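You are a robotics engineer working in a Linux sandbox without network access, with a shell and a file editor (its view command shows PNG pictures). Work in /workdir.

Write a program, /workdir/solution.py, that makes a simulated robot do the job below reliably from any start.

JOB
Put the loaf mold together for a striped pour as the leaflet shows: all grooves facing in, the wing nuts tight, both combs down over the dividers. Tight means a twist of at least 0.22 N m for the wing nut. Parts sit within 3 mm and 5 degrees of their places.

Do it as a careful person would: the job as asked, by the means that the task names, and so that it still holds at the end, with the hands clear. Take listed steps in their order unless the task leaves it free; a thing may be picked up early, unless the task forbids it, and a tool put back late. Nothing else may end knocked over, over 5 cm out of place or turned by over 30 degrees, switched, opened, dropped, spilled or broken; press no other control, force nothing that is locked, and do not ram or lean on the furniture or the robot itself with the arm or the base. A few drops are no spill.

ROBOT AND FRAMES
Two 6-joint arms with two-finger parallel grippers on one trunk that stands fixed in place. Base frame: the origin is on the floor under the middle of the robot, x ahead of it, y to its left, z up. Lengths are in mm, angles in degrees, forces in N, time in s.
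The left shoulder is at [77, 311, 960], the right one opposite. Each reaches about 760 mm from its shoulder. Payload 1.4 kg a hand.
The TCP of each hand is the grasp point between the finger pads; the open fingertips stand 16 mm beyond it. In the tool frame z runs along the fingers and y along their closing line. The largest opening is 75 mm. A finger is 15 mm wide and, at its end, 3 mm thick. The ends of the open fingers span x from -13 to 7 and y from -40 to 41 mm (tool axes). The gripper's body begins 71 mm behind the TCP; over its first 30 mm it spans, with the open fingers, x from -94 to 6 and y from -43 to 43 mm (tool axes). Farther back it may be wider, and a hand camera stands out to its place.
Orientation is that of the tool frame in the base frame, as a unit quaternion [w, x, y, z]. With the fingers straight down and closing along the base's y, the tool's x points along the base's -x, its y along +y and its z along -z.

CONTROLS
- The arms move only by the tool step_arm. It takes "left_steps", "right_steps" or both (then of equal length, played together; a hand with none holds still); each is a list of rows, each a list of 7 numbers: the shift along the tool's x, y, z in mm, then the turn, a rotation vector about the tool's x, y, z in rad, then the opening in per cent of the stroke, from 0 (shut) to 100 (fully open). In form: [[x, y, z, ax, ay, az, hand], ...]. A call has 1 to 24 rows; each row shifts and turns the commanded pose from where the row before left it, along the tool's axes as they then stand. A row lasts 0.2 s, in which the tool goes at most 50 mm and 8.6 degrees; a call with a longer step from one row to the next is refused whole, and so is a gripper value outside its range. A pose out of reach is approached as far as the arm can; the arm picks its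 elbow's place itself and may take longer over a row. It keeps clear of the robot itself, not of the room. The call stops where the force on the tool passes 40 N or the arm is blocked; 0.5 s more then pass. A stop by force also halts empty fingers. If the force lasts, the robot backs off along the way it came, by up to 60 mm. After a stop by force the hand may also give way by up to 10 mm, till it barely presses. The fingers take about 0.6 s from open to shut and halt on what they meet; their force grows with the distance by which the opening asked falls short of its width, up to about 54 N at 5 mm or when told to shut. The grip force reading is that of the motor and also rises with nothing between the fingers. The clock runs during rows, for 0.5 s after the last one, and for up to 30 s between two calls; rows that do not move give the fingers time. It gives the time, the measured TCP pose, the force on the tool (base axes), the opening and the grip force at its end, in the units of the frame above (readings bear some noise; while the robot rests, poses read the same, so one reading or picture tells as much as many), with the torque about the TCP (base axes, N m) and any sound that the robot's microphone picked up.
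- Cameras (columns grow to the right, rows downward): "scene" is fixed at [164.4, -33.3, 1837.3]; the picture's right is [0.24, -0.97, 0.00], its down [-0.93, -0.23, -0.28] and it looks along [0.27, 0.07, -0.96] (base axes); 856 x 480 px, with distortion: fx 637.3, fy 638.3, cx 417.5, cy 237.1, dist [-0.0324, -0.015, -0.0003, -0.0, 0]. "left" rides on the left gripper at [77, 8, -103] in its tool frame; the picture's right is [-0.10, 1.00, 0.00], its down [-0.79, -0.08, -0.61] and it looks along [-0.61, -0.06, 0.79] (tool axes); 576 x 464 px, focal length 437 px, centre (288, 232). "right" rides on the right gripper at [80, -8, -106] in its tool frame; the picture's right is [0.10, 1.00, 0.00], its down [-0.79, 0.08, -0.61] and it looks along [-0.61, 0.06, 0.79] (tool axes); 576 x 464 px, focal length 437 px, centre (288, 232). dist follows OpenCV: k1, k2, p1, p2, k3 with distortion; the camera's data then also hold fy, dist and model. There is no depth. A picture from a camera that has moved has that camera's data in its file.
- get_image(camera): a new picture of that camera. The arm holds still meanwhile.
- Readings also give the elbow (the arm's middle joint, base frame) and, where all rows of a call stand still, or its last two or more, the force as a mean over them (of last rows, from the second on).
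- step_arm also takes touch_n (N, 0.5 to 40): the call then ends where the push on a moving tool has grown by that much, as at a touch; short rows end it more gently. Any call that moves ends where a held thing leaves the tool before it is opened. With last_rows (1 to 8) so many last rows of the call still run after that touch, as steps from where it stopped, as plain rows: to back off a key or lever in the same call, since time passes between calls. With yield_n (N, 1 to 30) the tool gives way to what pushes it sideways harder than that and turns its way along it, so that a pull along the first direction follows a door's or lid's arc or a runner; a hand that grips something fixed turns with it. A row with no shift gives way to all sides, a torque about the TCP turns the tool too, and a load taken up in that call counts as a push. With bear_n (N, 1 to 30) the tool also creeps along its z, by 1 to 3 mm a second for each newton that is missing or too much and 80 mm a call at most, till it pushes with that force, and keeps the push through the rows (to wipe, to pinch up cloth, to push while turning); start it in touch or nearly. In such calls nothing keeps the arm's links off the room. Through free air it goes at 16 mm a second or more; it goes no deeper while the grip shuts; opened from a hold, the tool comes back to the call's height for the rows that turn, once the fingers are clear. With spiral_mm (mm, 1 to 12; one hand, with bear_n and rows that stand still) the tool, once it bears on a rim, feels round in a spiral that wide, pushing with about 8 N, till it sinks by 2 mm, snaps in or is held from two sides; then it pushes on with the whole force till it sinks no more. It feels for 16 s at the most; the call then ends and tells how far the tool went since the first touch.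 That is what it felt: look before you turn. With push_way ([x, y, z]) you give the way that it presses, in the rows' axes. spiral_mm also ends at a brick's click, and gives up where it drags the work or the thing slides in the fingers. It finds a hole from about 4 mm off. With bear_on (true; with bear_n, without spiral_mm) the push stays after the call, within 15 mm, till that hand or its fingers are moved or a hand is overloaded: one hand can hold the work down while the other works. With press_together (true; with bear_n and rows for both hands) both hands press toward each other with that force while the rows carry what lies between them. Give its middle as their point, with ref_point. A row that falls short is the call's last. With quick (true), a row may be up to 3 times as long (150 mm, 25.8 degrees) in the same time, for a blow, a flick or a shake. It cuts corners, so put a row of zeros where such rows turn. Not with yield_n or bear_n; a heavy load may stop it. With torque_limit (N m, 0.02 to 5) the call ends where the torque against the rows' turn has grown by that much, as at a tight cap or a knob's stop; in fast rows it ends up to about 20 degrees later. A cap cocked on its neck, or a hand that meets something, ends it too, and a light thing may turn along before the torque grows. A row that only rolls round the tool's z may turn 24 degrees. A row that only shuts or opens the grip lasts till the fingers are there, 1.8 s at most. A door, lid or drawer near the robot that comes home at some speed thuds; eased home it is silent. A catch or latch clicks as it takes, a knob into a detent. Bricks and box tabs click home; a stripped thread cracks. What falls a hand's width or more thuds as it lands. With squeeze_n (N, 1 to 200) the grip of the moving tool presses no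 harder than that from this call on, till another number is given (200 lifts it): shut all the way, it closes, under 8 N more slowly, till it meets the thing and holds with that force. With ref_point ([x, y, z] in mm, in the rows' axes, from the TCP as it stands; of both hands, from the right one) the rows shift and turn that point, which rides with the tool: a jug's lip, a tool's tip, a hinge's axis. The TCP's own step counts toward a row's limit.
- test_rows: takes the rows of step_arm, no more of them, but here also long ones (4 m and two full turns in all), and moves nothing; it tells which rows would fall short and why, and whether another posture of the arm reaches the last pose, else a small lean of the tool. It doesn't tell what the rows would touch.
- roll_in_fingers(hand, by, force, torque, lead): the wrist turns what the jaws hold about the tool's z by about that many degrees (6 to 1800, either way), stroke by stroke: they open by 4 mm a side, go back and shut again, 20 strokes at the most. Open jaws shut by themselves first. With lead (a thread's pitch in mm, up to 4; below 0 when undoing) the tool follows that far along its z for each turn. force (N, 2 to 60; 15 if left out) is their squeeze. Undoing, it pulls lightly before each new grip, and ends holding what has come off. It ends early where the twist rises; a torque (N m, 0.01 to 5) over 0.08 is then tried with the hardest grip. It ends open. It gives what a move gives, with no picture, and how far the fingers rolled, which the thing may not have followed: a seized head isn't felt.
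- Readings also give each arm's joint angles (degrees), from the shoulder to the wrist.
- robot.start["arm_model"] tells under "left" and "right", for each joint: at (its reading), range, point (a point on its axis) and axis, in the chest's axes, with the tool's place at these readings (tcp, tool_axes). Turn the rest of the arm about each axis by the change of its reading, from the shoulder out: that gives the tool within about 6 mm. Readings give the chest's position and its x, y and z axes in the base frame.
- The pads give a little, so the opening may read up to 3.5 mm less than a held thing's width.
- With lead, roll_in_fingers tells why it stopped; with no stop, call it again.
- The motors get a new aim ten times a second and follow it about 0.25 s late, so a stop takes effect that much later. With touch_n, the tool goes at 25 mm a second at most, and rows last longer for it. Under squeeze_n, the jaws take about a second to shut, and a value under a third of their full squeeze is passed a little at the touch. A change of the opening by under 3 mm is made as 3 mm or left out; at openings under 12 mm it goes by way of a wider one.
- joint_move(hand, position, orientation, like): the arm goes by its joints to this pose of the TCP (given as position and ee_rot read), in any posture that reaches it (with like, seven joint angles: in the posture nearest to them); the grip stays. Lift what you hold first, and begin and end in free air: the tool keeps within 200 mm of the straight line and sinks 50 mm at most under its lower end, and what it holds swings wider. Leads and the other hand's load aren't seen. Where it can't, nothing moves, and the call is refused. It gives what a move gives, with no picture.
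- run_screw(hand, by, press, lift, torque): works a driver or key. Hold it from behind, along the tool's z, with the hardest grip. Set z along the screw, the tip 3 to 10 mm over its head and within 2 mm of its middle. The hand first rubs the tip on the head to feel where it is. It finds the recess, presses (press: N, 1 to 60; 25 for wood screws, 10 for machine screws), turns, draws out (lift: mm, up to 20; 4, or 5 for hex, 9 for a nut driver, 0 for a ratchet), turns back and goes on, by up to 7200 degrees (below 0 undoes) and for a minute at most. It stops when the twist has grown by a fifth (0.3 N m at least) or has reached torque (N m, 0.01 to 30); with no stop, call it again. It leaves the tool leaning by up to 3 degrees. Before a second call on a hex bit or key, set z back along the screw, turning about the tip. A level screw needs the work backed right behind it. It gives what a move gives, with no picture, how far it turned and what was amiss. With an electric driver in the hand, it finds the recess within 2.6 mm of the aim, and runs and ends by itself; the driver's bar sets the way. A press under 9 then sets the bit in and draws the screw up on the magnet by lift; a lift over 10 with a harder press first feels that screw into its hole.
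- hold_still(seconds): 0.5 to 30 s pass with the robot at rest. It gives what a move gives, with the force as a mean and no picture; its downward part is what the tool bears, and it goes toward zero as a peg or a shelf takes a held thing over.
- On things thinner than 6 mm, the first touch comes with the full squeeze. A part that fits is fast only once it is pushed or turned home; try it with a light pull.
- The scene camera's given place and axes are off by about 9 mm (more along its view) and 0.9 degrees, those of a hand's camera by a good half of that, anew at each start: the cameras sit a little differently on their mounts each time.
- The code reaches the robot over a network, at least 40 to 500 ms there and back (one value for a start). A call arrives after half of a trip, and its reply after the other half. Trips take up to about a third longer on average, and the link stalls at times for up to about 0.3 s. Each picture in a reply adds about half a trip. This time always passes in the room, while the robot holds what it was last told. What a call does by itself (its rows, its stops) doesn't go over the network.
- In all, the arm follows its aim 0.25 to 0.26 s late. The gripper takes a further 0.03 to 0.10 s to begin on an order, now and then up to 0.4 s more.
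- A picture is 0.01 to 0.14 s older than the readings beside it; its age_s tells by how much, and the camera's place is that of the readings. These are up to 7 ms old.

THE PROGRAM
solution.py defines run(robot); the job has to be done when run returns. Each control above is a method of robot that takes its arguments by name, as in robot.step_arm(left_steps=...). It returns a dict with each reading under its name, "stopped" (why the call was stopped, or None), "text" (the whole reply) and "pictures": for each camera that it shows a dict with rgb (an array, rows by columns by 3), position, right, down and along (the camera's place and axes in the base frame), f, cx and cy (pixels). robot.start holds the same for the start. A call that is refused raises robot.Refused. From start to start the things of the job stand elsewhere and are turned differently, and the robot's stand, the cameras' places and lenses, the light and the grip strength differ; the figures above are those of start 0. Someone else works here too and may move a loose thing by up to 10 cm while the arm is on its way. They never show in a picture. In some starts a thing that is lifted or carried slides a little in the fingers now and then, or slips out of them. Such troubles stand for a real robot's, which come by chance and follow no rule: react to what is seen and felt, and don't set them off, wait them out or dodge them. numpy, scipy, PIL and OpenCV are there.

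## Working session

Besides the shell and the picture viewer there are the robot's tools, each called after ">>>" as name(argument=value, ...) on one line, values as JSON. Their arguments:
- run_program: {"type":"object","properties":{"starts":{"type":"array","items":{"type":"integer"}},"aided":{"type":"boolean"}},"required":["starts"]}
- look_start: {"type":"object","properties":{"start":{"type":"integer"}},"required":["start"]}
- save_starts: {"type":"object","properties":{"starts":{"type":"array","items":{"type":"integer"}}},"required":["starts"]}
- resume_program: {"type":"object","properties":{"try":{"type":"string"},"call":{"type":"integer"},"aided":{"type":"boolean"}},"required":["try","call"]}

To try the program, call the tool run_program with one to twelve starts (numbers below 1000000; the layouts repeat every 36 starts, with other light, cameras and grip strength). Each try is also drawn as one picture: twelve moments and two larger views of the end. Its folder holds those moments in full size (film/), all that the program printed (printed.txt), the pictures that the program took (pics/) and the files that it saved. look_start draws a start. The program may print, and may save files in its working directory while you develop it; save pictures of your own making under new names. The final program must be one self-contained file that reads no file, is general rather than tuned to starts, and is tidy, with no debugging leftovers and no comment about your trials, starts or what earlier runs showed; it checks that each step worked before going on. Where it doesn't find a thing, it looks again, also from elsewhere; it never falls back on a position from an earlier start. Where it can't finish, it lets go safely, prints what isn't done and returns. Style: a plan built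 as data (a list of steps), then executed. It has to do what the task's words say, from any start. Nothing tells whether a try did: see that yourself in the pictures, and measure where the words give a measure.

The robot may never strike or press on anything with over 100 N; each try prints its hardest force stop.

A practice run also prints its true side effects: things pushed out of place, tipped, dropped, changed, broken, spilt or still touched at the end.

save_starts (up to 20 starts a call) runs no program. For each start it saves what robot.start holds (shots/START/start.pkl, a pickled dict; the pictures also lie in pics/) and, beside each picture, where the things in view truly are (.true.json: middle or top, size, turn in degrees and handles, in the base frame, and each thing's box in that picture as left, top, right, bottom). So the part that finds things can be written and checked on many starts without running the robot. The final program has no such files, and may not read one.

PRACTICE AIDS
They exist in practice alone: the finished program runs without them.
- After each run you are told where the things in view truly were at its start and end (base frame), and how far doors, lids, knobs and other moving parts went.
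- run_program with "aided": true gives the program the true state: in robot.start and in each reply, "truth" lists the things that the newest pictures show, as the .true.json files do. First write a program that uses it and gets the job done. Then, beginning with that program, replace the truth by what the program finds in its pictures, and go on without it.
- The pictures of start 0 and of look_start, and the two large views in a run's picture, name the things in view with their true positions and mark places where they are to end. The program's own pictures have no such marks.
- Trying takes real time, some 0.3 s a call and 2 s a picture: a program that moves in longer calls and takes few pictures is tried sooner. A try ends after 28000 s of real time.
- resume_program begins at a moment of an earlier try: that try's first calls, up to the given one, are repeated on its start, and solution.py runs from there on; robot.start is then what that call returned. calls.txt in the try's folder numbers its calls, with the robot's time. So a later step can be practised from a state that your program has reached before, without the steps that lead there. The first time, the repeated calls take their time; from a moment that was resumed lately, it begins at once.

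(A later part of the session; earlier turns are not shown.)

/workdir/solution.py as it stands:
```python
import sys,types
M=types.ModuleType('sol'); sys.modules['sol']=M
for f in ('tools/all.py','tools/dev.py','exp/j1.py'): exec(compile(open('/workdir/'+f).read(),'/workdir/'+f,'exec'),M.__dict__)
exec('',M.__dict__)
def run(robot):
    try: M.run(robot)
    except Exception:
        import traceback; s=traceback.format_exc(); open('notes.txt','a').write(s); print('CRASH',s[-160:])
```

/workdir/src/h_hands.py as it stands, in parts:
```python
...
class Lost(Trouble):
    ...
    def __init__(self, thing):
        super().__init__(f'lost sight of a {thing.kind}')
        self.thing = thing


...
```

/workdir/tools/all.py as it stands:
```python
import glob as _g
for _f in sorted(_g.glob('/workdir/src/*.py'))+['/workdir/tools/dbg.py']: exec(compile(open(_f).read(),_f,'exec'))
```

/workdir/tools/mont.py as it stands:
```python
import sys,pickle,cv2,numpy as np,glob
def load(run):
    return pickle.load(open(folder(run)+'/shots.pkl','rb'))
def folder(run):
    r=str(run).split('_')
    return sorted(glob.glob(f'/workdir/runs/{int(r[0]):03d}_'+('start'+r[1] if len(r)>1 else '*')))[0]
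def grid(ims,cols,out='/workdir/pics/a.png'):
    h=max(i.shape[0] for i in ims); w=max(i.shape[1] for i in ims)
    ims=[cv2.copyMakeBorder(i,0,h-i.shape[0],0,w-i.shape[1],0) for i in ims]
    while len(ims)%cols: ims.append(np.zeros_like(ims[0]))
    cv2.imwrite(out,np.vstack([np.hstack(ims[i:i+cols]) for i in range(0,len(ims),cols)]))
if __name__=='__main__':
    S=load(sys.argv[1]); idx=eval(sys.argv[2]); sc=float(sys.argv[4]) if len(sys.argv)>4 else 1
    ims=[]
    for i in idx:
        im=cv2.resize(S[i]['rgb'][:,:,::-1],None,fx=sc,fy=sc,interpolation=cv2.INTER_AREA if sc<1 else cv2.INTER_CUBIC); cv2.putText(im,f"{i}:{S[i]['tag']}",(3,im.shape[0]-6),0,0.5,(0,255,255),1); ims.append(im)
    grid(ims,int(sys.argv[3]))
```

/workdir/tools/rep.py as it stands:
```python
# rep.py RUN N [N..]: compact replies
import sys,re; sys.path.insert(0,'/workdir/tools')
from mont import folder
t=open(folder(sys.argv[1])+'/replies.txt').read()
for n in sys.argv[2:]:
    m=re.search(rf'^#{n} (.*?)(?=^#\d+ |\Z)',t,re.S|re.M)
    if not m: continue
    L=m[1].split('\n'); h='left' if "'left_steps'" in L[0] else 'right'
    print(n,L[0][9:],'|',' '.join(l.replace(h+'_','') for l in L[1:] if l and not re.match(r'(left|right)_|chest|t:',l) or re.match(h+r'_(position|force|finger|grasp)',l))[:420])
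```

>>> run_program(starts=[120,121,122,123,124,125,126,127,128,129,130,131])

```text
start 120: the program ran to its end; ended at 2690 s after 1297 calls; force stops 0; side effects: none; picture: runs/032_start120/film.png
truly, at the start (base frame, mm): mold base middle [474.0, 24.0, 789.0], turned -97.0 degrees; long wall middle [407.0, 530.0, 780.0], turned -164.0 degrees; grooved end plate middle [491.0, 336.0, 783.0], turned -90.0 degrees; long wall middle [427.0, 409.0, 783.0], turned 0.0 degrees; grooved end plate middle [361.0, 337.0, 783.0], turned -90.0 degrees; divider middle [456.0, -163.0, 790.0], turned 0.0 degrees; divider middle [456.0, -203.0, 790.0], turned 0.0 degrees; divider middle [456.0, -243.0, 790.0], turned 0.0 degrees; spacer comb middle [471.0, -300.0, 767.0], turned -90.0 degrees; spacer comb middle [471.0, -345.0, 767.0], turned -90.0 degrees; wing nut middle [273.0, -50.0, 747.0], turned -40.0 degrees; wing nut middle [330.0, 23.0, 747.0], turned -128.0 degrees; wing nut middle [391.0, -400.0, 747.0], turned 117.0 degrees; wing nut middle [257.0, -172.0, 747.0], turned -100.0 degrees; mold divider board middle [431.0, -260.0, 754.0], turned -90.0 degrees; mold wall board middle [427.0, 381.0, 750.0], turned -90.0 degrees
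truly, at the end (base frame, mm): mold base middle [370.0, 38.0, 789.0], turned -98.0 degrees; long wall middle [310.0, 47.0, 796.0], turned 82.0 degrees; grooved end plate middle [385.0, 144.0, 796.0], turned 81.0 degrees; long wall middle [430.0, 29.0, 796.0], turned -98.0 degrees; grooved end plate middle [355.0, -69.0, 796.0], turned -99.0 degrees; divider middle [371.0, 38.0, 803.0], turned 82.0 degrees; divider middle [346.0, 43.0, 803.0], turned 82.0 degrees; divider middle [395.0, 34.0, 803.0], turned 82.0 degrees; spacer comb middle [365.0, 5.0, 842.0], turned -99.0 degrees; spacer comb middle [376.0, 71.0, 842.0], turned -99.0 degrees; wing nut middle [299.0, -31.0, 840.0], turned 154.0 degrees; wing nut middle [321.0, 123.0, 840.0], turned 120.0 degrees; wing nut middle [420.0, -48.0, 840.0], turned -34.0 degrees; wing nut middle [442.0, 106.0, 840.0], turned 106.0 degrees; mold wall board middle [427.0, 381.0, 750.0], turned -90.0 degrees; mold divider board middle [431.0, -260.0, 754.0], turned -90.0 degrees

start 121: the program ran to its end; ended at 2053 s after 1228 calls; force stops 0; side effects: none; picture: runs/032_start121/film.png
truly, at the start (base frame, mm): mold base middle [487.0, -9.0, 789.0], turned -53.0 degrees; long wall middle [459.0, 467.0, 751.0], turned -179.0 degrees; grooved end plate middle [547.0, 255.0, 783.0], turned -86.0 degrees; long wall middle [477.0, 324.0, 783.0], turned 4.0 degrees; grooved end plate middle [418.0, 246.0, 783.0], turned -86.0 degrees; divider middle [513.0, -222.0, 790.0], turned -1.0 degrees; divider middle [512.0, -262.0, 790.0], turned -1.0 degrees; divider middle [511.0, -302.0, 790.0], turned -1.0 degrees; spacer comb middle [524.0, -359.0, 767.0], turned -91.0 degrees; spacer comb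 middle [523.0, -404.0, 767.0], turned -91.0 degrees; wing nut middle [300.0, 2.0, 747.0], turned 41.0 degrees; wing nut middle [307.0, -212.0, 747.0], turned 18.0 degrees; wing nut middle [605.0, -445.0, 748.0], turned -154.0 degrees; wing nut middle [302.0, -147.0, 747.0], turned -8.0 degrees; mold wall board middle [479.0, 296.0, 750.0], turned -86.0 degrees; mold divider board middle [485.0, -318.0, 754.0], turned -91.0 degrees
truly, at the end (base frame, mm): mold base middle [380.0, -12.0, 789.0], turned -82.0 degrees; long wall middle [319.0, -21.0, 796.0], turned 97.0 degrees; grooved end plate middle [366.0, 94.0, 796.0], turned 98.0 degrees; long wall middle [441.0, -4.0, 796.0], turned -82.0 degrees; grooved end plate middle [393.0, -118.0, 796.0], turned -82.0 degrees; divider middle [355.0, -16.0, 803.0], turned 97.0 degrees; divider middle [405.0, -9.0, 803.0], turned 97.0 degrees; divider middle [380.0, -11.0, 803.0], turned 97.0 degrees; spacer comb middle [385.0, -45.0, 842.0], turned -82.0 degrees; spacer comb middle [376.0, 20.0, 842.0], turned -82.0 degrees; wing nut middle [309.0, 57.0, 840.0], turned 155.0 degrees; wing nut middle [330.0, -98.0, 840.0], turned 134.0 degrees; wing nut middle [430.0, 74.0, 840.0], turned 166.0 degrees; wing nut middle [451.0, -81.0, 840.0], turned 169.0 degrees; mold wall board middle [479.0, 296.0, 750.0], turned -86.0 degrees; mold divider board middle [485.0, -318.0, 754.0], turned -91.0 degrees

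start 122: the program ran to its end; ended at 2087 s after 1214 calls; force stops 0; side effects: none; picture: runs/032_start122/film.png
truly, at the start (base frame, mm): mold base middle [570.0, -5.0, 789.0], turned -76.0 degrees; long wall middle [484.0, 442.0, 775.0], turned 5.0 degrees; grooved end plate middle [596.0, 245.0, 783.0], turned -90.0 degrees; long wall middle [540.0, 293.0, 783.0], turned 173.0 degrees; grooved end plate middle [466.0, 245.0, 783.0], turned -90.0 degrees; divider middle [556.0, -213.0, 790.0], turned 0.0 degrees; divider middle [556.0, -253.0, 790.0], turned 0.0 degrees; divider middle [556.0, -293.0, 790.0], turned 0.0 degrees; spacer comb middle [571.0, -350.0, 767.0], turned -90.0 degrees; spacer comb middle [571.0, -395.0, 767.0], turned -90.0 degrees; wing nut middle [428.0, 85.0, 747.0], turned 81.0 degrees; wing nut middle [373.0, -20.0, 747.0], turned 167.0 degrees; wing nut middle [565.0, -463.0, 747.0], turned -91.0 degrees; wing nut middle [448.0, -417.0, 755.0], turned -70.0 degrees; mold wall board middle [531.0, 290.0, 750.0], turned -90.0 degrees; mold divider board middle [531.0, -310.0, 754.0], turned -90.0 degrees
truly, at the end (base frame, mm): mold base middle [392.0, -19.0, 789.0], turned -89.0 degrees; long wall middle [454.0, -18.0, 796.0], turned -89.0 degrees; grooved end plate middle [390.0, 88.0, 796.0], turned 91.0 degrees; long wall middle [331.0, -19.0, 796.0], turned 91.0 degrees; grooved end plate middle [395.0, -126.0, 796.0], turned -89.0 degrees; divider middle [368.0, -19.0, 803.0], turned 91.0 degrees; divider middle [417.0, -18.0, 803.0], turned 91.0 degrees; divider middle [393.0, -18.0, 803.0], turned 91.0 degrees; spacer comb middle [393.0, -52.0, 842.0], turned -89.0 degrees; spacer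 comb middle [392.0, 14.0, 842.0], turned -89.0 degrees; wing nut middle [330.0, 58.0, 840.0], turned 148.0 degrees; wing nut middle [452.0, 60.0, 840.0], turned -22.0 degrees; wing nut middle [454.0, -96.0, 840.0], turned 166.0 degrees; wing nut middle [332.0, -98.0, 840.0], turned 131.0 degrees; mold wall board middle [531.0, 290.0, 750.0], turned -90.0 degrees; mold divider board middle [531.0, -310.0, 754.0], turned -90.0 degrees

start 123: the program ran to its end; ended at 2071 s after 1161 calls; force stops 0; side effects: none; picture: runs/032_start123/film.png
truly, at the start (base frame, mm): mold base middle [565.0, 15.0, 789.0], turned -88.0 degrees; long wall middle [587.0, 467.0, 781.0], turned -146.0 degrees; grooved end plate middle [600.0, 275.0, 783.0], turned -86.0 degrees; long wall middle [530.0, 343.0, 783.0], turned 4.0 degrees; grooved end plate middle [471.0, 265.0, 783.0], turned -86.0 degrees; divider middle [556.0, -213.0, 790.0], turned 0.0 degrees; divider middle [556.0, -253.0, 790.0], turned 0.0 degrees; divider middle [556.0, -293.0, 790.0], turned 0.0 degrees; spacer comb middle [571.0, -350.0, 767.0], turned -90.0 degrees; spacer comb middle [571.0, -395.0, 767.0], turned -90.0 degrees; wing nut middle [560.0, -457.0, 747.0], turned -161.0 degrees; wing nut middle [373.0, -399.0, 747.0], turned 35.0 degrees; wing nut middle [432.0, -123.0, 747.0], turned 128.0 degrees; wing nut middle [636.0, -437.0, 748.0], turned 97.0 degrees; mold wall board middle [532.0, 315.0, 750.0], turned -86.0 degrees; mold divider board middle [531.0, -310.0, 754.0], turned -90.0 degrees
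truly, at the end (base frame, mm): mold base middle [407.0, -10.0, 789.0], turned -90.0 degrees; long wall middle [346.0, -11.0, 796.0], turned 90.0 degrees; grooved end plate middle [407.0, 96.0, 796.0], turned 90.0 degrees; long wall middle [468.0, -11.0, 796.0], turned -90.0 degrees; grooved end plate middle [408.0, -118.0, 796.0], turned -90.0 degrees; divider middle [382.0, -10.0, 803.0], turned 90.0 degrees; divider middle [432.0, -9.0, 803.0], turned 90.0 degrees; divider middle [408.0, -10.0, 803.0], turned 90.0 degrees; spacer comb middle [408.0, -43.0, 842.0], turned -90.0 degrees; spacer comb middle [407.0, 23.0, 842.0], turned -90.0 degrees; wing nut middle [346.0, 68.0, 840.0], turned 148.0 degrees; wing nut middle [468.0, 68.0, 840.0], turned 160.0 degrees; wing nut middle [346.0, -88.0, 840.0], turned -39.0 degrees; wing nut middle [468.0, -88.0, 840.0], turned 158.0 degrees; mold wall board middle [532.0, 315.0, 750.0], turned -86.0 degrees; mold divider board middle [531.0, -310.0, 754.0], turned -90.0 degrees

start 124: the program ran to its end; ended at 2499 s after 1281 calls; force stops 0; side effects: none; picture: runs/032_start124/film.png
truly, at the start (base frame, mm): mold base middle [400.0, 50.0, 789.0], turned -80.0 degrees; long wall middle [363.0, 263.0, 783.0], turned 5.0 degrees; grooved end plate middle [497.0, 310.0, 783.0], turned -85.0 degrees; long wall middle [394.0, 378.0, 783.0], turned 13.0 degrees; grooved end plate middle [367.0, 299.0, 783.0], turned -85.0 degrees; divider middle [431.0, -164.0, 790.0], turned -1.0 degrees; divider middle [430.0, -204.0, 790.0], turned -1.0 degrees; divider middle [429.0, -244.0, 790.0], turned -1.0 degrees; spacer comb middle [443.0, -301.0, 767.0], turned -91.0 degrees; spacer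 comb middle [442.0, -346.0, 767.0], turned -91.0 degrees; wing nut middle [316.0, -289.0, 755.0], turned -42.0 degrees; wing nut middle [373.0, -426.0, 747.0], turned -151.0 degrees; wing nut middle [270.0, -420.0, 747.0], turned 42.0 degrees; wing nut middle [516.0, -428.0, 747.0], turned 12.0 degrees; mold divider board middle [404.0, -260.0, 754.0], turned -91.0 degrees; mold wall board middle [428.0, 349.0, 750.0], turned -85.0 degrees
truly, at the end (base frame, mm): mold base middle [349.0, 35.0, 789.0], turned -92.0 degrees; long wall middle [287.0, 38.0, 796.0], turned 88.0 degrees; grooved end plate middle [352.0, 142.0, 796.0], turned 87.0 degrees; long wall middle [410.0, 32.0, 796.0], turned -92.0 degrees; grooved end plate middle [345.0, -72.0, 796.0], turned -93.0 degrees; divider middle [324.0, 36.0, 803.0], turned 88.0 degrees; divider middle [374.0, 33.0, 803.0], turned 88.0 degrees; divider middle [349.0, 35.0, 803.0], turned 88.0 degrees; spacer comb middle [348.0, 2.0, 842.0], turned -92.0 degrees; spacer comb middle [351.0, 68.0, 842.0], turned -92.0 degrees; wing nut middle [291.0, 115.0, 840.0], turned 142.0 degrees; wing nut middle [407.0, -45.0, 840.0], turned 143.0 degrees; wing nut middle [412.0, 111.0, 840.0], turned 122.0 degrees; wing nut middle [285.0, -41.0, 840.0], turned 124.0 degrees; mold divider board middle [404.0, -260.0, 754.0], turned -91.0 degrees; mold wall board middle [428.0, 349.0, 750.0], turned -85.0 degrees

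start 125: the program ran to its end; ended at 2747 s after 1224 calls; force stops 0; side effects: none; picture: runs/032_start125/film.png
truly, at the start (base frame, mm): mold base middle [413.0, -24.0, 789.0], turned -96.0 degrees; long wall middle [482.0, 480.0, 775.0], turned 152.0 degrees; grooved end plate middle [444.0, 220.0, 783.0], turned -94.0 degrees; long wall middle [384.0, 297.0, 783.0], turned -4.0 degrees; grooved end plate middle [314.0, 228.0, 783.0], turned -94.0 degrees; divider middle [401.0, -213.0, 790.0], turned 1.0 degrees; divider middle [401.0, -253.0, 790.0], turned 1.0 degrees; divider middle [402.0, -293.0, 790.0], turned 1.0 degrees; spacer comb middle [417.0, -349.0, 767.0], turned -89.0 degrees; spacer comb middle [418.0, -394.0, 767.0], turned -89.0 degrees; wing nut middle [190.0, -269.0, 747.0], turned -93.0 degrees; wing nut middle [233.0, 24.0, 747.0], turned -138.0 degrees; wing nut middle [196.0, -114.0, 747.0], turned 142.0 degrees; wing nut middle [309.0, -427.0, 755.0], turned -89.0 degrees; mold divider board middle [377.0, -310.0, 754.0], turned -89.0 degrees; mold wall board middle [382.0, 269.0, 750.0], turned -94.0 degrees
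truly, at the end (base frame, mm): mold base middle [369.0, -22.0, 789.0], turned -90.0 degrees; long wall middle [307.0, -22.0, 796.0], turned 90.0 degrees; grooved end plate middle [367.0, -129.0, 796.0], turned -90.0 degrees; long wall middle [430.0, -23.0, 796.0], turned -90.0 degrees; grooved end plate middle [369.0, 84.0, 796.0], turned 89.0 degrees; divider middle [444.0, -212.0, 790.0], turned 1.0 degrees; divider middle [401.0, -253.0, 790.0], turned 1.0 degrees; divider middle [402.0, -293.0, 790.0], turned 1.0 degrees; spacer comb middle [493.0, -350.0, 767.0], turned -89.0 degrees; spacer comb middle [418.0, -394.0, 767.0], turned -89.0 degrees; wing nut middle [308.0, 56.0, 840.0], turned -48.0 degrees; wing nut middle [429.0, -101.0, 840.0], turned 175.0 degrees; wing nut middle [192.0, -80.0, 746.0], turned -176.0 degrees; wing nut middle [307.0, -100.0, 840.0], turned 127.0 degrees; mold wall board middle [382.0, 269.0, 750.0], turned -94.0 degrees; mold divider board middle [377.0, -310.0, 754.0], turned -89.0 degrees
STOPPED at start wing nut 4 no nut can be taken hold of

start 126: the program ran to its end; ended at 2113 s after 1267 calls; force stops 0; side effects: none; picture: runs/032_start126/film.png
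truly, at the start (base frame, mm): mold base middle [521.0, -70.0, 789.0], turned -97.0 degrees; long wall middle [519.0, 411.0, 775.0], turned 179.0 degrees; grooved end plate middle [546.0, 195.0, 783.0], turned -90.0 degrees; long wall middle [475.0, 261.0, 783.0], turned -9.0 degrees; grooved end plate middle [416.0, 195.0, 783.0], turned -90.0 degrees; divider middle [490.0, -264.0, 790.0], turned 3.0 degrees; divider middle [493.0, -303.0, 790.0], turned 3.0 degrees; divider middle [495.0, -343.0, 790.0], turned 3.0 degrees; spacer comb middle [513.0, -399.0, 767.0], turned -87.0 degrees; spacer comb middle [515.0, -444.0, 767.0], turned -87.0 degrees; wing nut middle [335.0, -366.0, 755.0], turned -22.0 degrees; wing nut middle [404.0, -497.0, 747.0], turned -12.0 degrees; wing nut middle [327.0, -480.0, 747.0], turned 96.0 degrees; wing nut middle [334.0, -182.0, 747.0], turned 137.0 degrees; mold wall board middle [481.0, 240.0, 750.0], turned -90.0 degrees; mold divider board middle [471.0, -361.0, 754.0], turned -87.0 degrees
truly, at the end (base frame, mm): mold base middle [354.0, -32.0, 789.0], turned -91.0 degrees; long wall middle [293.0, -31.0, 796.0], turned 89.0 degrees; grooved end plate middle [356.0, 75.0, 796.0], turned 88.0 degrees; long wall middle [415.0, -34.0, 796.0], turned -91.0 degrees; grooved end plate middle [353.0, -139.0, 796.0], turned -92.0 degrees; divider middle [379.0, -32.0, 803.0], turned 89.0 degrees; divider middle [354.0, -32.0, 803.0], turned 89.0 degrees; divider middle [330.0, -32.0, 803.0], turned 89.0 degrees; spacer comb middle [354.0, -65.0, 842.0], turned -91.0 degrees; spacer comb middle [355.0, 1.0, 842.0], turned -91.0 degrees; wing nut middle [416.0, 45.0, 840.0], turned 131.0 degrees; wing nut middle [292.0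, -109.0, 840.0], turned 131.0 degrees; wing nut middle [414.0, -111.0, 840.0], turned -34.0 degrees; wing nut middle [294.0, 47.0, 840.0], turned 157.0 degrees; mold divider board middle [471.0, -361.0, 754.0], turned -87.0 degrees; mold wall board middle [481.0, 240.0, 750.0], turned -90.0 degrees

start 127: the program ran to its end; ended at 2357 s after 1364 calls; force stops 0; side effects: none; picture: runs/032_start127/film.png
truly, at the start (base frame, mm): mold base middle [530.0, 30.0, 789.0], turned -91.0 degrees; long wall middle [426.0, 449.0, 783.0], turned -161.0 degrees; grooved end plate middle [546.0, 295.0, 783.0], turned -90.0 degrees; long wall middle [481.0, 368.0, 783.0], turned 0.0 degrees; grooved end plate middle [416.0, 295.0, 783.0], turned -90.0 degrees; divider middle [506.0, -163.0, 790.0], turned 0.0 degrees; divider middle [506.0, -203.0, 790.0], turned 0.0 degrees; divider middle [506.0, -243.0, 790.0], turned 0.0 degrees; spacer comb middle [521.0, -300.0, 767.0], turned -90.0 degrees; spacer comb middle [521.0, -345.0, 767.0], turned -90.0 degrees; wing nut middle [366.0, -372.0, 755.0], turned 0.0 degrees; wing nut middle [302.0, -248.0, 747.0], turned 79.0 degrees; wing nut middle [493.0, -398.0, 747.0], turned 139.0 degrees; mold wall board middle [481.0, 340.0, 750.0], turned -90.0 degrees; mold divider board middle [481.0, -260.0, 754.0], turned -90.0 degrees
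truly, at the end (base frame, mm): mold base middle [360.0, 24.0, 789.0], turned -88.0 degrees; long wall middle [299.0, 23.0, 796.0], turned 92.0 degrees; grooved end plate middle [356.0, 132.0, 796.0], turned 91.0 degrees; long wall middle [422.0, 25.0, 796.0], turned -88.0 degrees; grooved end plate middle [364.0, -83.0, 796.0], turned -89.0 degrees; divider middle [336.0, 25.0, 803.0], turned 92.0 degrees; divider middle [386.0, 25.0, 803.0], turned 92.0 degrees; divider middle [361.0, 25.0, 803.0], turned 92.0 degrees; spacer comb middle [362.0, -9.0, 842.0], turned -89.0 degrees; spacer comb middle [360.0, 57.0, 842.0], turned -89.0 degrees; wing nut middle [302.0, -56.0, 840.0], turned 132.0 degrees; wing nut middle [297.0, 100.0, 840.0], turned 130.0 degrees; wing nut middle [424.0, -52.0, 840.0], turned 163.0 degrees; wing nut middle [419.0, 104.0, 840.0], turned 97.0 degrees; mold divider board middle [481.0, -260.0, 754.0], turned -90.0 degrees; mold wall board middle [481.0, 340.0, 750.0], turned -90.0 degrees

start 128: the program ran to its end; ended at 1911 s after 951 calls; force stops 0; side effects: none; picture: runs/032_start128/film.png
truly, at the start (base frame, mm): mold base middle [368.0, -28.0, 789.0], turned 39.0 degrees; long wall middle [411.0, 364.0, 783.0], turned -175.0 degrees; grooved end plate middle [445.0, 240.0, 783.0], turned -86.0 degrees; long wall middle [375.0, 309.0, 783.0], turned 4.0 degrees; grooved end plate middle [315.0, 232.0, 783.0], turned -86.0 degrees; divider middle [406.0, -263.0, 790.0], turned 0.0 degrees; divider middle [406.0, -303.0, 790.0], turned 0.0 degrees; divider middle [406.0, -343.0, 790.0], turned 0.0 degrees; spacer comb middle [421.0, -400.0, 767.0], turned -90.0 degrees; spacer comb middle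 [421.0, -445.0, 767.0], turned -90.0 degrees; wing nut middle [295.0, -412.0, 755.0], turned 13.0 degrees; wing nut middle [297.0, -472.0, 754.0], turned 163.0 degrees; wing nut middle [223.0, -322.0, 746.0], turned 3.0 degrees; wing nut middle [379.0, -521.0, 747.0], turned -35.0 degrees; mold wall board middle [377.0, 281.0, 750.0], turned -86.0 degrees; mold divider board middle [381.0, -360.0, 754.0], turned -90.0 degrees
truly, at the end (base frame, mm): mold base middle [364.0, -27.0, 789.0], turned 88.0 degrees; long wall middle [303.0, -24.0, 796.0], turned 88.0 degrees; grooved end plate middle [360.0, -133.0, 796.0], turned -93.0 degrees; long wall middle [425.0, -29.0, 796.0], turned -92.0 degrees; divider middle [406.0, -263.0, 790.0], turned 0.0 degrees; divider middle [467.0, -303.0, 790.0], turned 0.0 degrees; divider middle [406.0, -343.0, 790.0], turned 0.0 degrees; spacer comb middle [495.0, -400.0, 767.0], turned -90.0 degrees; spacer comb middle [421.0, -445.0, 767.0], turned -90.0 degrees; wing nut middle [300.0, -102.0, 840.0], turned -25.0 degrees; wing nut middle [422.0, -107.0, 840.0], turned -38.0 degrees; wing nut middle [223.0, -322.0, 746.0], turned 3.0 degrees; mold divider board middle [381.0, -360.0, 754.0], turned -90.0 degrees; mold wall board middle [377.0, 281.0, 750.0], turned -86.0 degrees; loaf mold leaflet middle [661.0, -91.0, 873.0], turned -96.0 degrees
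STOPPED at start wing nut 4 no nut can be taken hold of

start 129: the program ran to its end; ended at 2270 s after 1309 calls; force stops 0; side effects: none; picture: runs/032_start129/film.png
truly, at the start (base frame, mm): mold base middle [528.0, 80.0, 789.0], turned 30.0 degrees; long wall middle [570.0, 537.0, 781.0], turned 23.0 degrees; grooved end plate middle [591.0, 341.0, 783.0], turned -94.0 degrees; long wall middle [532.0, 418.0, 783.0], turned -4.0 degrees; grooved end plate middle [461.0, 350.0, 783.0], turned -94.0 degrees; divider middle [563.0, -110.0, 790.0], turned 1.0 degrees; divider middle [564.0, -150.0, 790.0], turned 1.0 degrees; divider middle [565.0, -190.0, 790.0], turned 1.0 degrees; spacer comb middle [581.0, -247.0, 767.0], turned -89.0 degrees; spacer comb middle [582.0, -292.0, 767.0], turned -89.0 degrees; wing nut middle [357.0, -110.0, 747.0], turned -152.0 degrees; wing nut middle [388.0, -178.0, 747.0], turned -58.0 degrees; wing nut middle [495.0, -374.0, 747.0], turned -159.0 degrees; wing nut middle [366.0, -340.0, 747.0], turned 172.0 degrees; mold wall board middle [530.0, 391.0, 750.0], turned -94.0 degrees; mold divider board middle [540.0, -208.0, 754.0], turned -89.0 degrees
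truly, at the end (base frame, mm): mold base middle [397.0, 120.0, 789.0], turned 87.0 degrees; long wall middle [336.0, 124.0, 796.0], turned 86.0 degrees; grooved end plate middle [404.0, 226.0, 796.0], turned 87.0 degrees; long wall middle [457.0, 116.0, 796.0], turned -94.0 degrees; grooved end plate middle [390.0, 13.0, 796.0], turned -94.0 degrees; divider middle [372.0, 121.0, 803.0], turned 86.0 degrees; divider middle [422.0, 118.0, 803.0], turned 86.0 degrees; divider middle [397.0, 120.0, 803.0], turned 86.0 degrees; spacer comb middle [399.0, 152.0, 842.0], turned -94.0 degrees; spacer comb middle [396.0, 87.0, 842.0], turned -94.0 degrees; wing nut middle [331.0, 45.0, 840.0], turned 138.0 degrees; wing nut middle [462.0, 194.0, 840.0], turned -37.0 degrees; wing nut middle [340.0, 201.0, 840.0], turned 113.0 degrees; wing nut middle [453.0, 39.0, 840.0], turned 129.0 degrees; mold wall board middle [530.0, 391.0, 750.0], turned -94.0 degrees; mold divider board middle [540.0, -208.0, 754.0], turned -89.0 degrees

start 130: the program ran to its end; ended at 2328 s after 1353 calls; force stops 0; side effects: none; picture: runs/032_start130/film.png
truly, at the start (base frame, mm): mold base middle [418.0, -36.0, 789.0], turned 162.0 degrees; long wall middle [459.0, 432.0, 780.0], turned -64.0 degrees; grooved end plate middle [479.0, 208.0, 783.0], turned -99.0 degrees; long wall middle [475.0, 273.0, 783.0], turned 171.0 degrees; grooved end plate middle [351.0, 227.0, 783.0], turned -99.0 degrees; divider middle [469.0, -224.0, 790.0], turned -2.0 degrees; divider middle [468.0, -264.0, 790.0], turned -2.0 degrees; divider middle [466.0, -304.0, 790.0], turned -2.0 degrees; spacer comb middle [479.0, -361.0, 767.0], turned -92.0 degrees; spacer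 comb middle [478.0, -406.0, 767.0], turned -92.0 degrees; wing nut middle [366.0, -370.0, 755.0], turned 26.0 degrees; wing nut middle [321.0, -480.0, 747.0], turned 86.0 degrees; wing nut middle [278.0, -375.0, 747.0], turned 146.0 degrees; mold wall board middle [422.0, 262.0, 750.0], turned -99.0 degrees; mold divider board middle [441.0, -319.0, 754.0], turned -92.0 degrees
truly, at the end (base frame, mm): mold base middle [353.0, -23.0, 789.0], turned 98.0 degrees; long wall middle [414.0, -14.0, 796.0], turned -82.0 degrees; grooved end plate middle [367.0, -129.0, 796.0], turned -82.0 degrees; long wall middle [293.0, -31.0, 796.0], turned 98.0 degrees; grooved end plate middle [339.0, 84.0, 796.0], turned 98.0 degrees; divider middle [328.0, -26.0, 803.0], turned 98.0 degrees; divider middle [378.0, -19.0, 803.0], turned 97.0 degrees; divider middle [354.0, -24.0, 803.0], turned 97.0 degrees; spacer comb middle [358.0, -55.0, 842.0], turned -82.0 degrees; spacer comb middle [349.0, 11.0, 842.0], turned -82.0 degrees; wing nut middle [403.0, 63.0, 840.0], turned 136.0 degrees; wing nut middle [282.0, 46.0, 840.0], turned -28.0 degrees; wing nut middle [424.0, -92.0, 840.0], turned -9.0 degrees; wing nut middle [304.0, -108.0, 840.0], turned -47.0 degrees; mold divider board middle [441.0, -319.0, 754.0], turned -92.0 degrees; mold wall board middle [422.0, 262.0, 750.0], turned -99.0 degrees

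start 131: the program ran to its end; ended at 2177 s after 1360 calls; force stops 0; side effects: none; picture: runs/032_start131/film.png
truly, at the start (base frame, mm): mold base middle [555.0, 90.0, 789.0], turned -83.0 degrees; long wall middle [616.0, 468.0, 783.0], turned 1.0 degrees; grooved end plate middle [598.0, 351.0, 783.0], turned -88.0 degrees; long wall middle [530.0, 421.0, 783.0], turned 2.0 degrees; grooved end plate middle [468.0, 346.0, 783.0], turned -88.0 degrees; divider middle [556.0, -113.0, 790.0], turned 0.0 degrees; divider middle [556.0, -153.0, 790.0], turned 0.0 degrees; divider middle [556.0, -193.0, 790.0], turned 0.0 degrees; spacer comb middle [571.0, -250.0, 767.0], turned -90.0 degrees; wing nut middle [397.0, -175.0, 755.0], turned 26.0 degrees; wing nut middle [420.0, 3.0, 747.0], turned -33.0 degrees; wing nut middle [496.0, -361.0, 747.0], turned 47.0 degrees; wing nut middle [375.0, -247.0, 747.0], turned -178.0 degrees; mold divider board middle [531.0, -210.0, 754.0], turned -90.0 degrees; mold wall board middle [531.0, 393.0, 750.0], turned -88.0 degrees
truly, at the end (base frame, mm): mold base middle [392.0, 123.0, 789.0], turned -91.0 degrees; long wall middle [330.0, 124.0, 796.0], turned 89.0 degrees; grooved end plate middle [394.0, 230.0, 796.0], turned 89.0 degrees; long wall middle [453.0, 122.0, 796.0], turned -91.0 degrees; grooved end plate middle [390.0, 16.0, 796.0], turned -92.0 degrees; divider middle [367.0, 123.0, 803.0], turned 89.0 degrees; divider middle [417.0, 123.0, 803.0], turned 89.0 degrees; divider middle [392.0, 123.0, 803.0], turned 89.0 degrees; spacer comb middle [393.0, 156.0, 842.0], turned 89.0 degrees; spacer comb middle [392.0, 90.0, 842.0], turned -91.0 degrees; wing nut middle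 [454.0, 200.0, 840.0], turned 143.0 degrees; wing nut middle [329.0, 46.0, 840.0], turned -52.0 degrees; wing nut middle [451.0, 44.0, 840.0], turned -47.0 degrees; wing nut middle [332.0, 202.0, 840.0], turned 127.0 degrees; mold wall board middle [531.0, 393.0, 750.0], turned -88.0 degrees; mold divider board middle [531.0, -210.0, 754.0], turned -90.0 degrees
```

```bash
cd /workdir; cp -r src /tmp/src_run32; ls runs/032_start120 | tr '\n' ' '; for s in 120 121 122 123 124 125 126 127 128 129 130 131; do echo; echo -n "$s: "; grep "TROUBLE\|SWEEP\|DRAW\|ERRORS\|REPORT\|HAND OVER" runs/032_start$s/notes.txt | sed 's/TROUBLE //; s/lost sight of a/lost/; s/long wall/w/g; s/end plate/p/g; s/divider /d/g; s/comb /c/g; s/table.*//' | tr -d "'" | cut -c1-120 | tr '\n' '|'; done
```

```text
calls.txt ckpt dbg film film.png looks.txt notes.txt pics printed.txt replies.txt solution.py 
120: [61] REPORT [off 8] wall:1/6 NO-divider[ 447. -206.] +divider[ 448. -247.] +leaflet[704.  38.] |[108] the hand is blocked at a nut|[1291] ERRORS {d1: 1.1, p 1: 0.9, p 2: 1.0, w 1: 0.6, w 2: 1.2, d2: 0.6, c2: 1.4, c1: 1.0, d3: 2.3}|
121: [67] REPORT [off 9] +nut[291.  -1.] |[77] lost nut|[266] HAND OVER wall [285.44 -35.55 965.1 ]|[564] lost nut|[1222] ERRORS {p 1: 1.2, p 2: 1.0, w 1: 0.7, w 2: 1.0, d1: 1.3, c2: 1.4, c1: 1.0, d2: 0.6, d3: 1.1}|
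122: [69] REPORT [off 15] |[121] the hand is blocked at a nut|[1208] ERRORS {d3: 0.9, p 1: 1.2, w 1: 1.2, w 2: 1.0, p 2: 0.5, d2: 1.1, c1: 1.1, c2: 0.9, d1: 1.0}|
123: [66] REPORT [off 13] +leaflet[791. -35.] |[78] lost nut|[1155] ERRORS {p 2: 0.6, c2: 1.2, c1: 1.3, d3: 0.8, p 1: 1.2, w 1: 0.7, w 2: 0.6, d1: 0.7, d2: 1.0}|
124: [46] REPORT [off 5] +leaflet[730.  25.] |[71] lost nut|[209] the hand is blocked at a nut|[218] the right arm stopped: stopped in row 2 (right hand): the arm was blocked; the commanded pose is now the measured |[1275] ERRORS {d3: 1.0, d1: 0.9, d2: 1.5, c2: 1.1, c1: 0.9, p 1: 1.5, w 2: 1.6, p 2: 1.0, w 1: 0.6}|
125: [69] REPORT [off 10] +leaflet[625. -34.] |[288] DRAW d[ 396.18 -206.72  790.99] [ 441.18 -207.43  748.49]|[496] lost nut|[950] SWEEP nut [ 190.56 -110.83  748.11] [185.65 -70.72 748.38]|[964] lost nut|[1069] DRAW c[ 415.09 -343.27  767.41] [ 489.09 -341.63  748.5 ]|[1086] lost nut|[1188] cannot find every nut|[1200] no nut can be taken hold of|[1204] no nut can be taken hold of|[1208] no nut can be taken hold of|[1212] no nut can be taken hold of|[1216] no nut can be taken hold of|[1220] no nut can be taken hold of|[1224] no nut can be taken hold of|
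126: [80] REPORT [off 8] +leaflet[ 776. -118.] |[1261] ERRORS {d2: 1.0, p 1: 0.8, p 2: 0.8, w 1: 1.1, w 2: 1.1, d3: 0.8, d1: 1.0, c2: 1.0, c1: 1.1}|
127: [72] REPORT [off 16] |[162] lost nut|[200] lost nut|[219] lost nut|[1358] ERRORS {w 2: 1.5, p 2: 1.1, p 1: 0.6, w 1: 0.9, d2: 0.6, d1: 0.9, c1: 0.6, d3: 1.4, c2: 1.1}|
128: [100] REPORT [off 10] NO-divider[ 392. -268.] nut:1/29 nut:1/30 +divider[ 391. -350.] +leaflet[628. -99.] |[240] DRAW d[ 392.37 -309.23  791.27] [ 452.34 -311.77  748.81]|[254] DRAW c[ 406.53 -406.38  767.28] [ 480.58 -407.76  748.56]|[308] lost wall|[402] lost plate|[424] HAND OVER plate [271.63  19.08 952.53]|[915] no nut can be taken hold of|[919] no nut can be taken hold of|[923] no nut can be taken hold of|[927] no nut can be taken hold of|[931] no nut can be taken hold of|[935] no nut can be taken hold of|[939] no nut can be taken hold of|[943] no nut can be taken hold of|[947] no nut can be taken hold of|[951] no nut can be taken hold of|
129: [55] REPORT [off 11] +leaflet[811.  91.] |[354] lost plate|[376] HAND OVER plate [ 294.13 -114.71  846.21]|[461] lost nut|[1303] ERRORS {d3: 0.7, p 1: 0.9, c1: 1.3, c2: 0.6, d1: 0.8, d2: 0.7, w 2: 0.7, w 1: 0.7, p 2: 1.3}|
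130: [67] REPORT [off 4] |[72] lost nut|[790] cannot get hold of the wings of a nut|[1347] ERRORS {d3: 1.3, p 2: 1.0, p 1: 1.7, w 2: 1.0, d1: 1.8, d2: 1.3, c1: 1.1, c2: 1.3, w 1: 0.9}|
131: [47] REPORT [off 6] +leaflet[821. 132.] |[1256] lost comb|[1354] ERRORS {p 2: 1.0, p 1: 0.8, d3: 0.7, w 1: 0.8, w 2: 0.7, d1: 0.9, c1: 0.9, d2: 0.7, c2: 1.3}|
```

View /workdir/runs/032_start120/film.png

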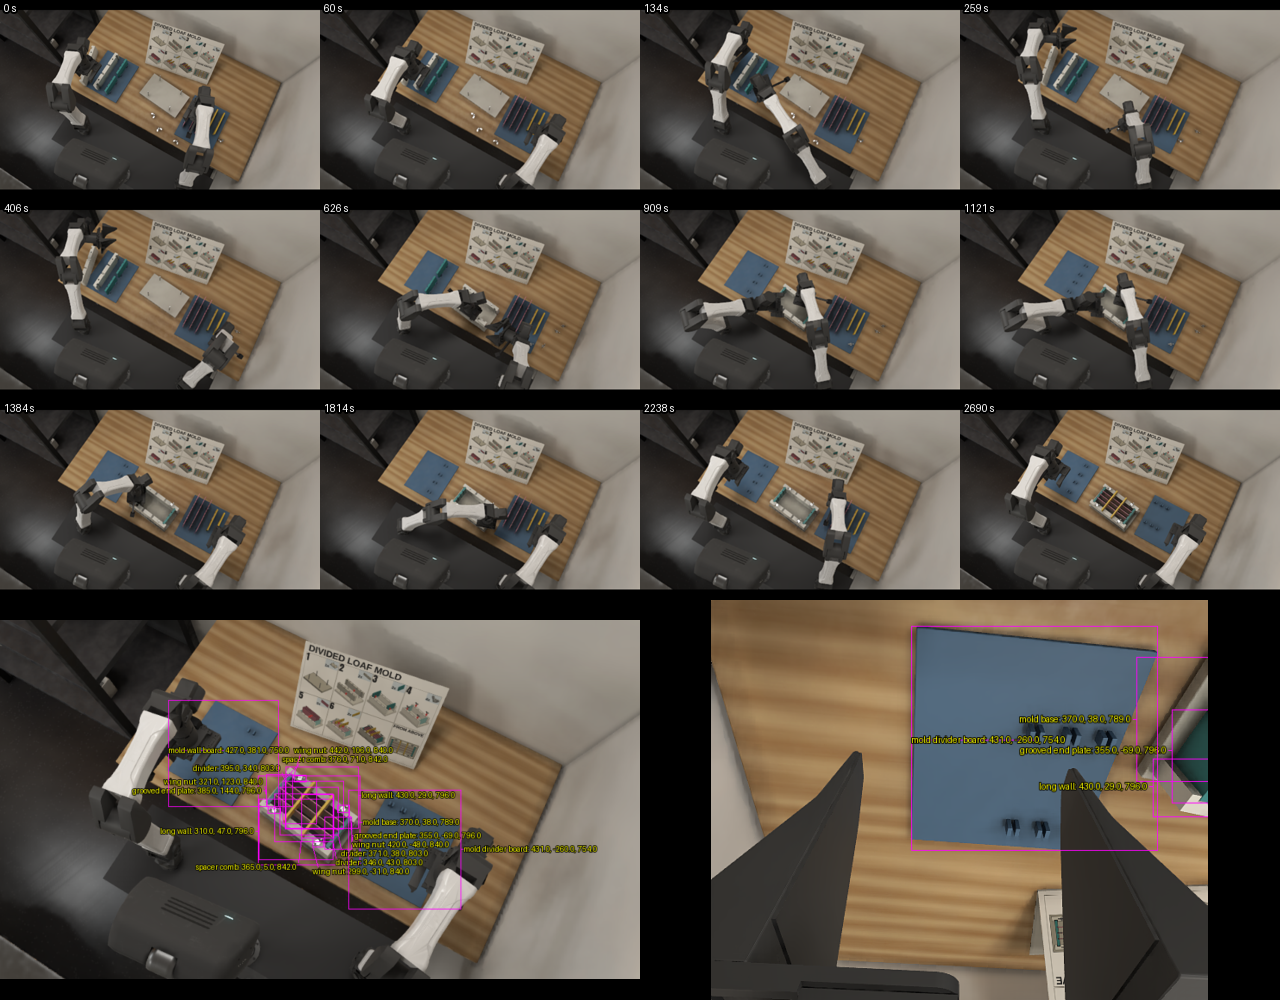

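```bash
cd /workdir && ls && wc -l src/*.py && cat tools/mk.py
```

```text
exp
old
pics
runs
shots
solution.py
src
start0
tools
   196 src/a_kin.py
   190 src/b_shapes.py
   303 src/c_fit.py
   190 src/d_belief.py
   158 src/e_space.py
   271 src/f_cell.py
   321 src/g_plan.py
   349 src/h_hands.py
   142 src/i_fitting.py
   174 src/j_nuts.py
   133 src/k_base.py
   348 src/l_survey.py
   215 src/z_job.py
  2990 total
# mk.py EXP [assignments]: solution.py that runs exp/EXP.py under the harness;  mk.py final: the real thing
import sys,glob
if sys.argv[1]=='final':
    open('/workdir/solution.py','w').write(''.join(l for f in sorted(glob.glob('/workdir/src/*.py')) for l in open(f) if not l.strip().startswith('note(')))
else:
    open('/workdir/solution.py','w').write(f'''import sys,types
M=types.ModuleType('sol'); sys.modules['sol']=M
for f in ('tools/all.py','tools/dev.py','exp/{sys.argv[1]}.py'): exec(compile(open('/workdir/'+f).read(),'/workdir/'+f,'exec'),M.__dict__)
exec({';'.join(sys.argv[2:])!r},M.__dict__)
def run(robot):
    try: M.run(robot)
    except Exception:
        import traceback; s=traceback.format_exc(); open('notes.txt','a').write(s); print('CRASH',s[-160:])
''')
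```

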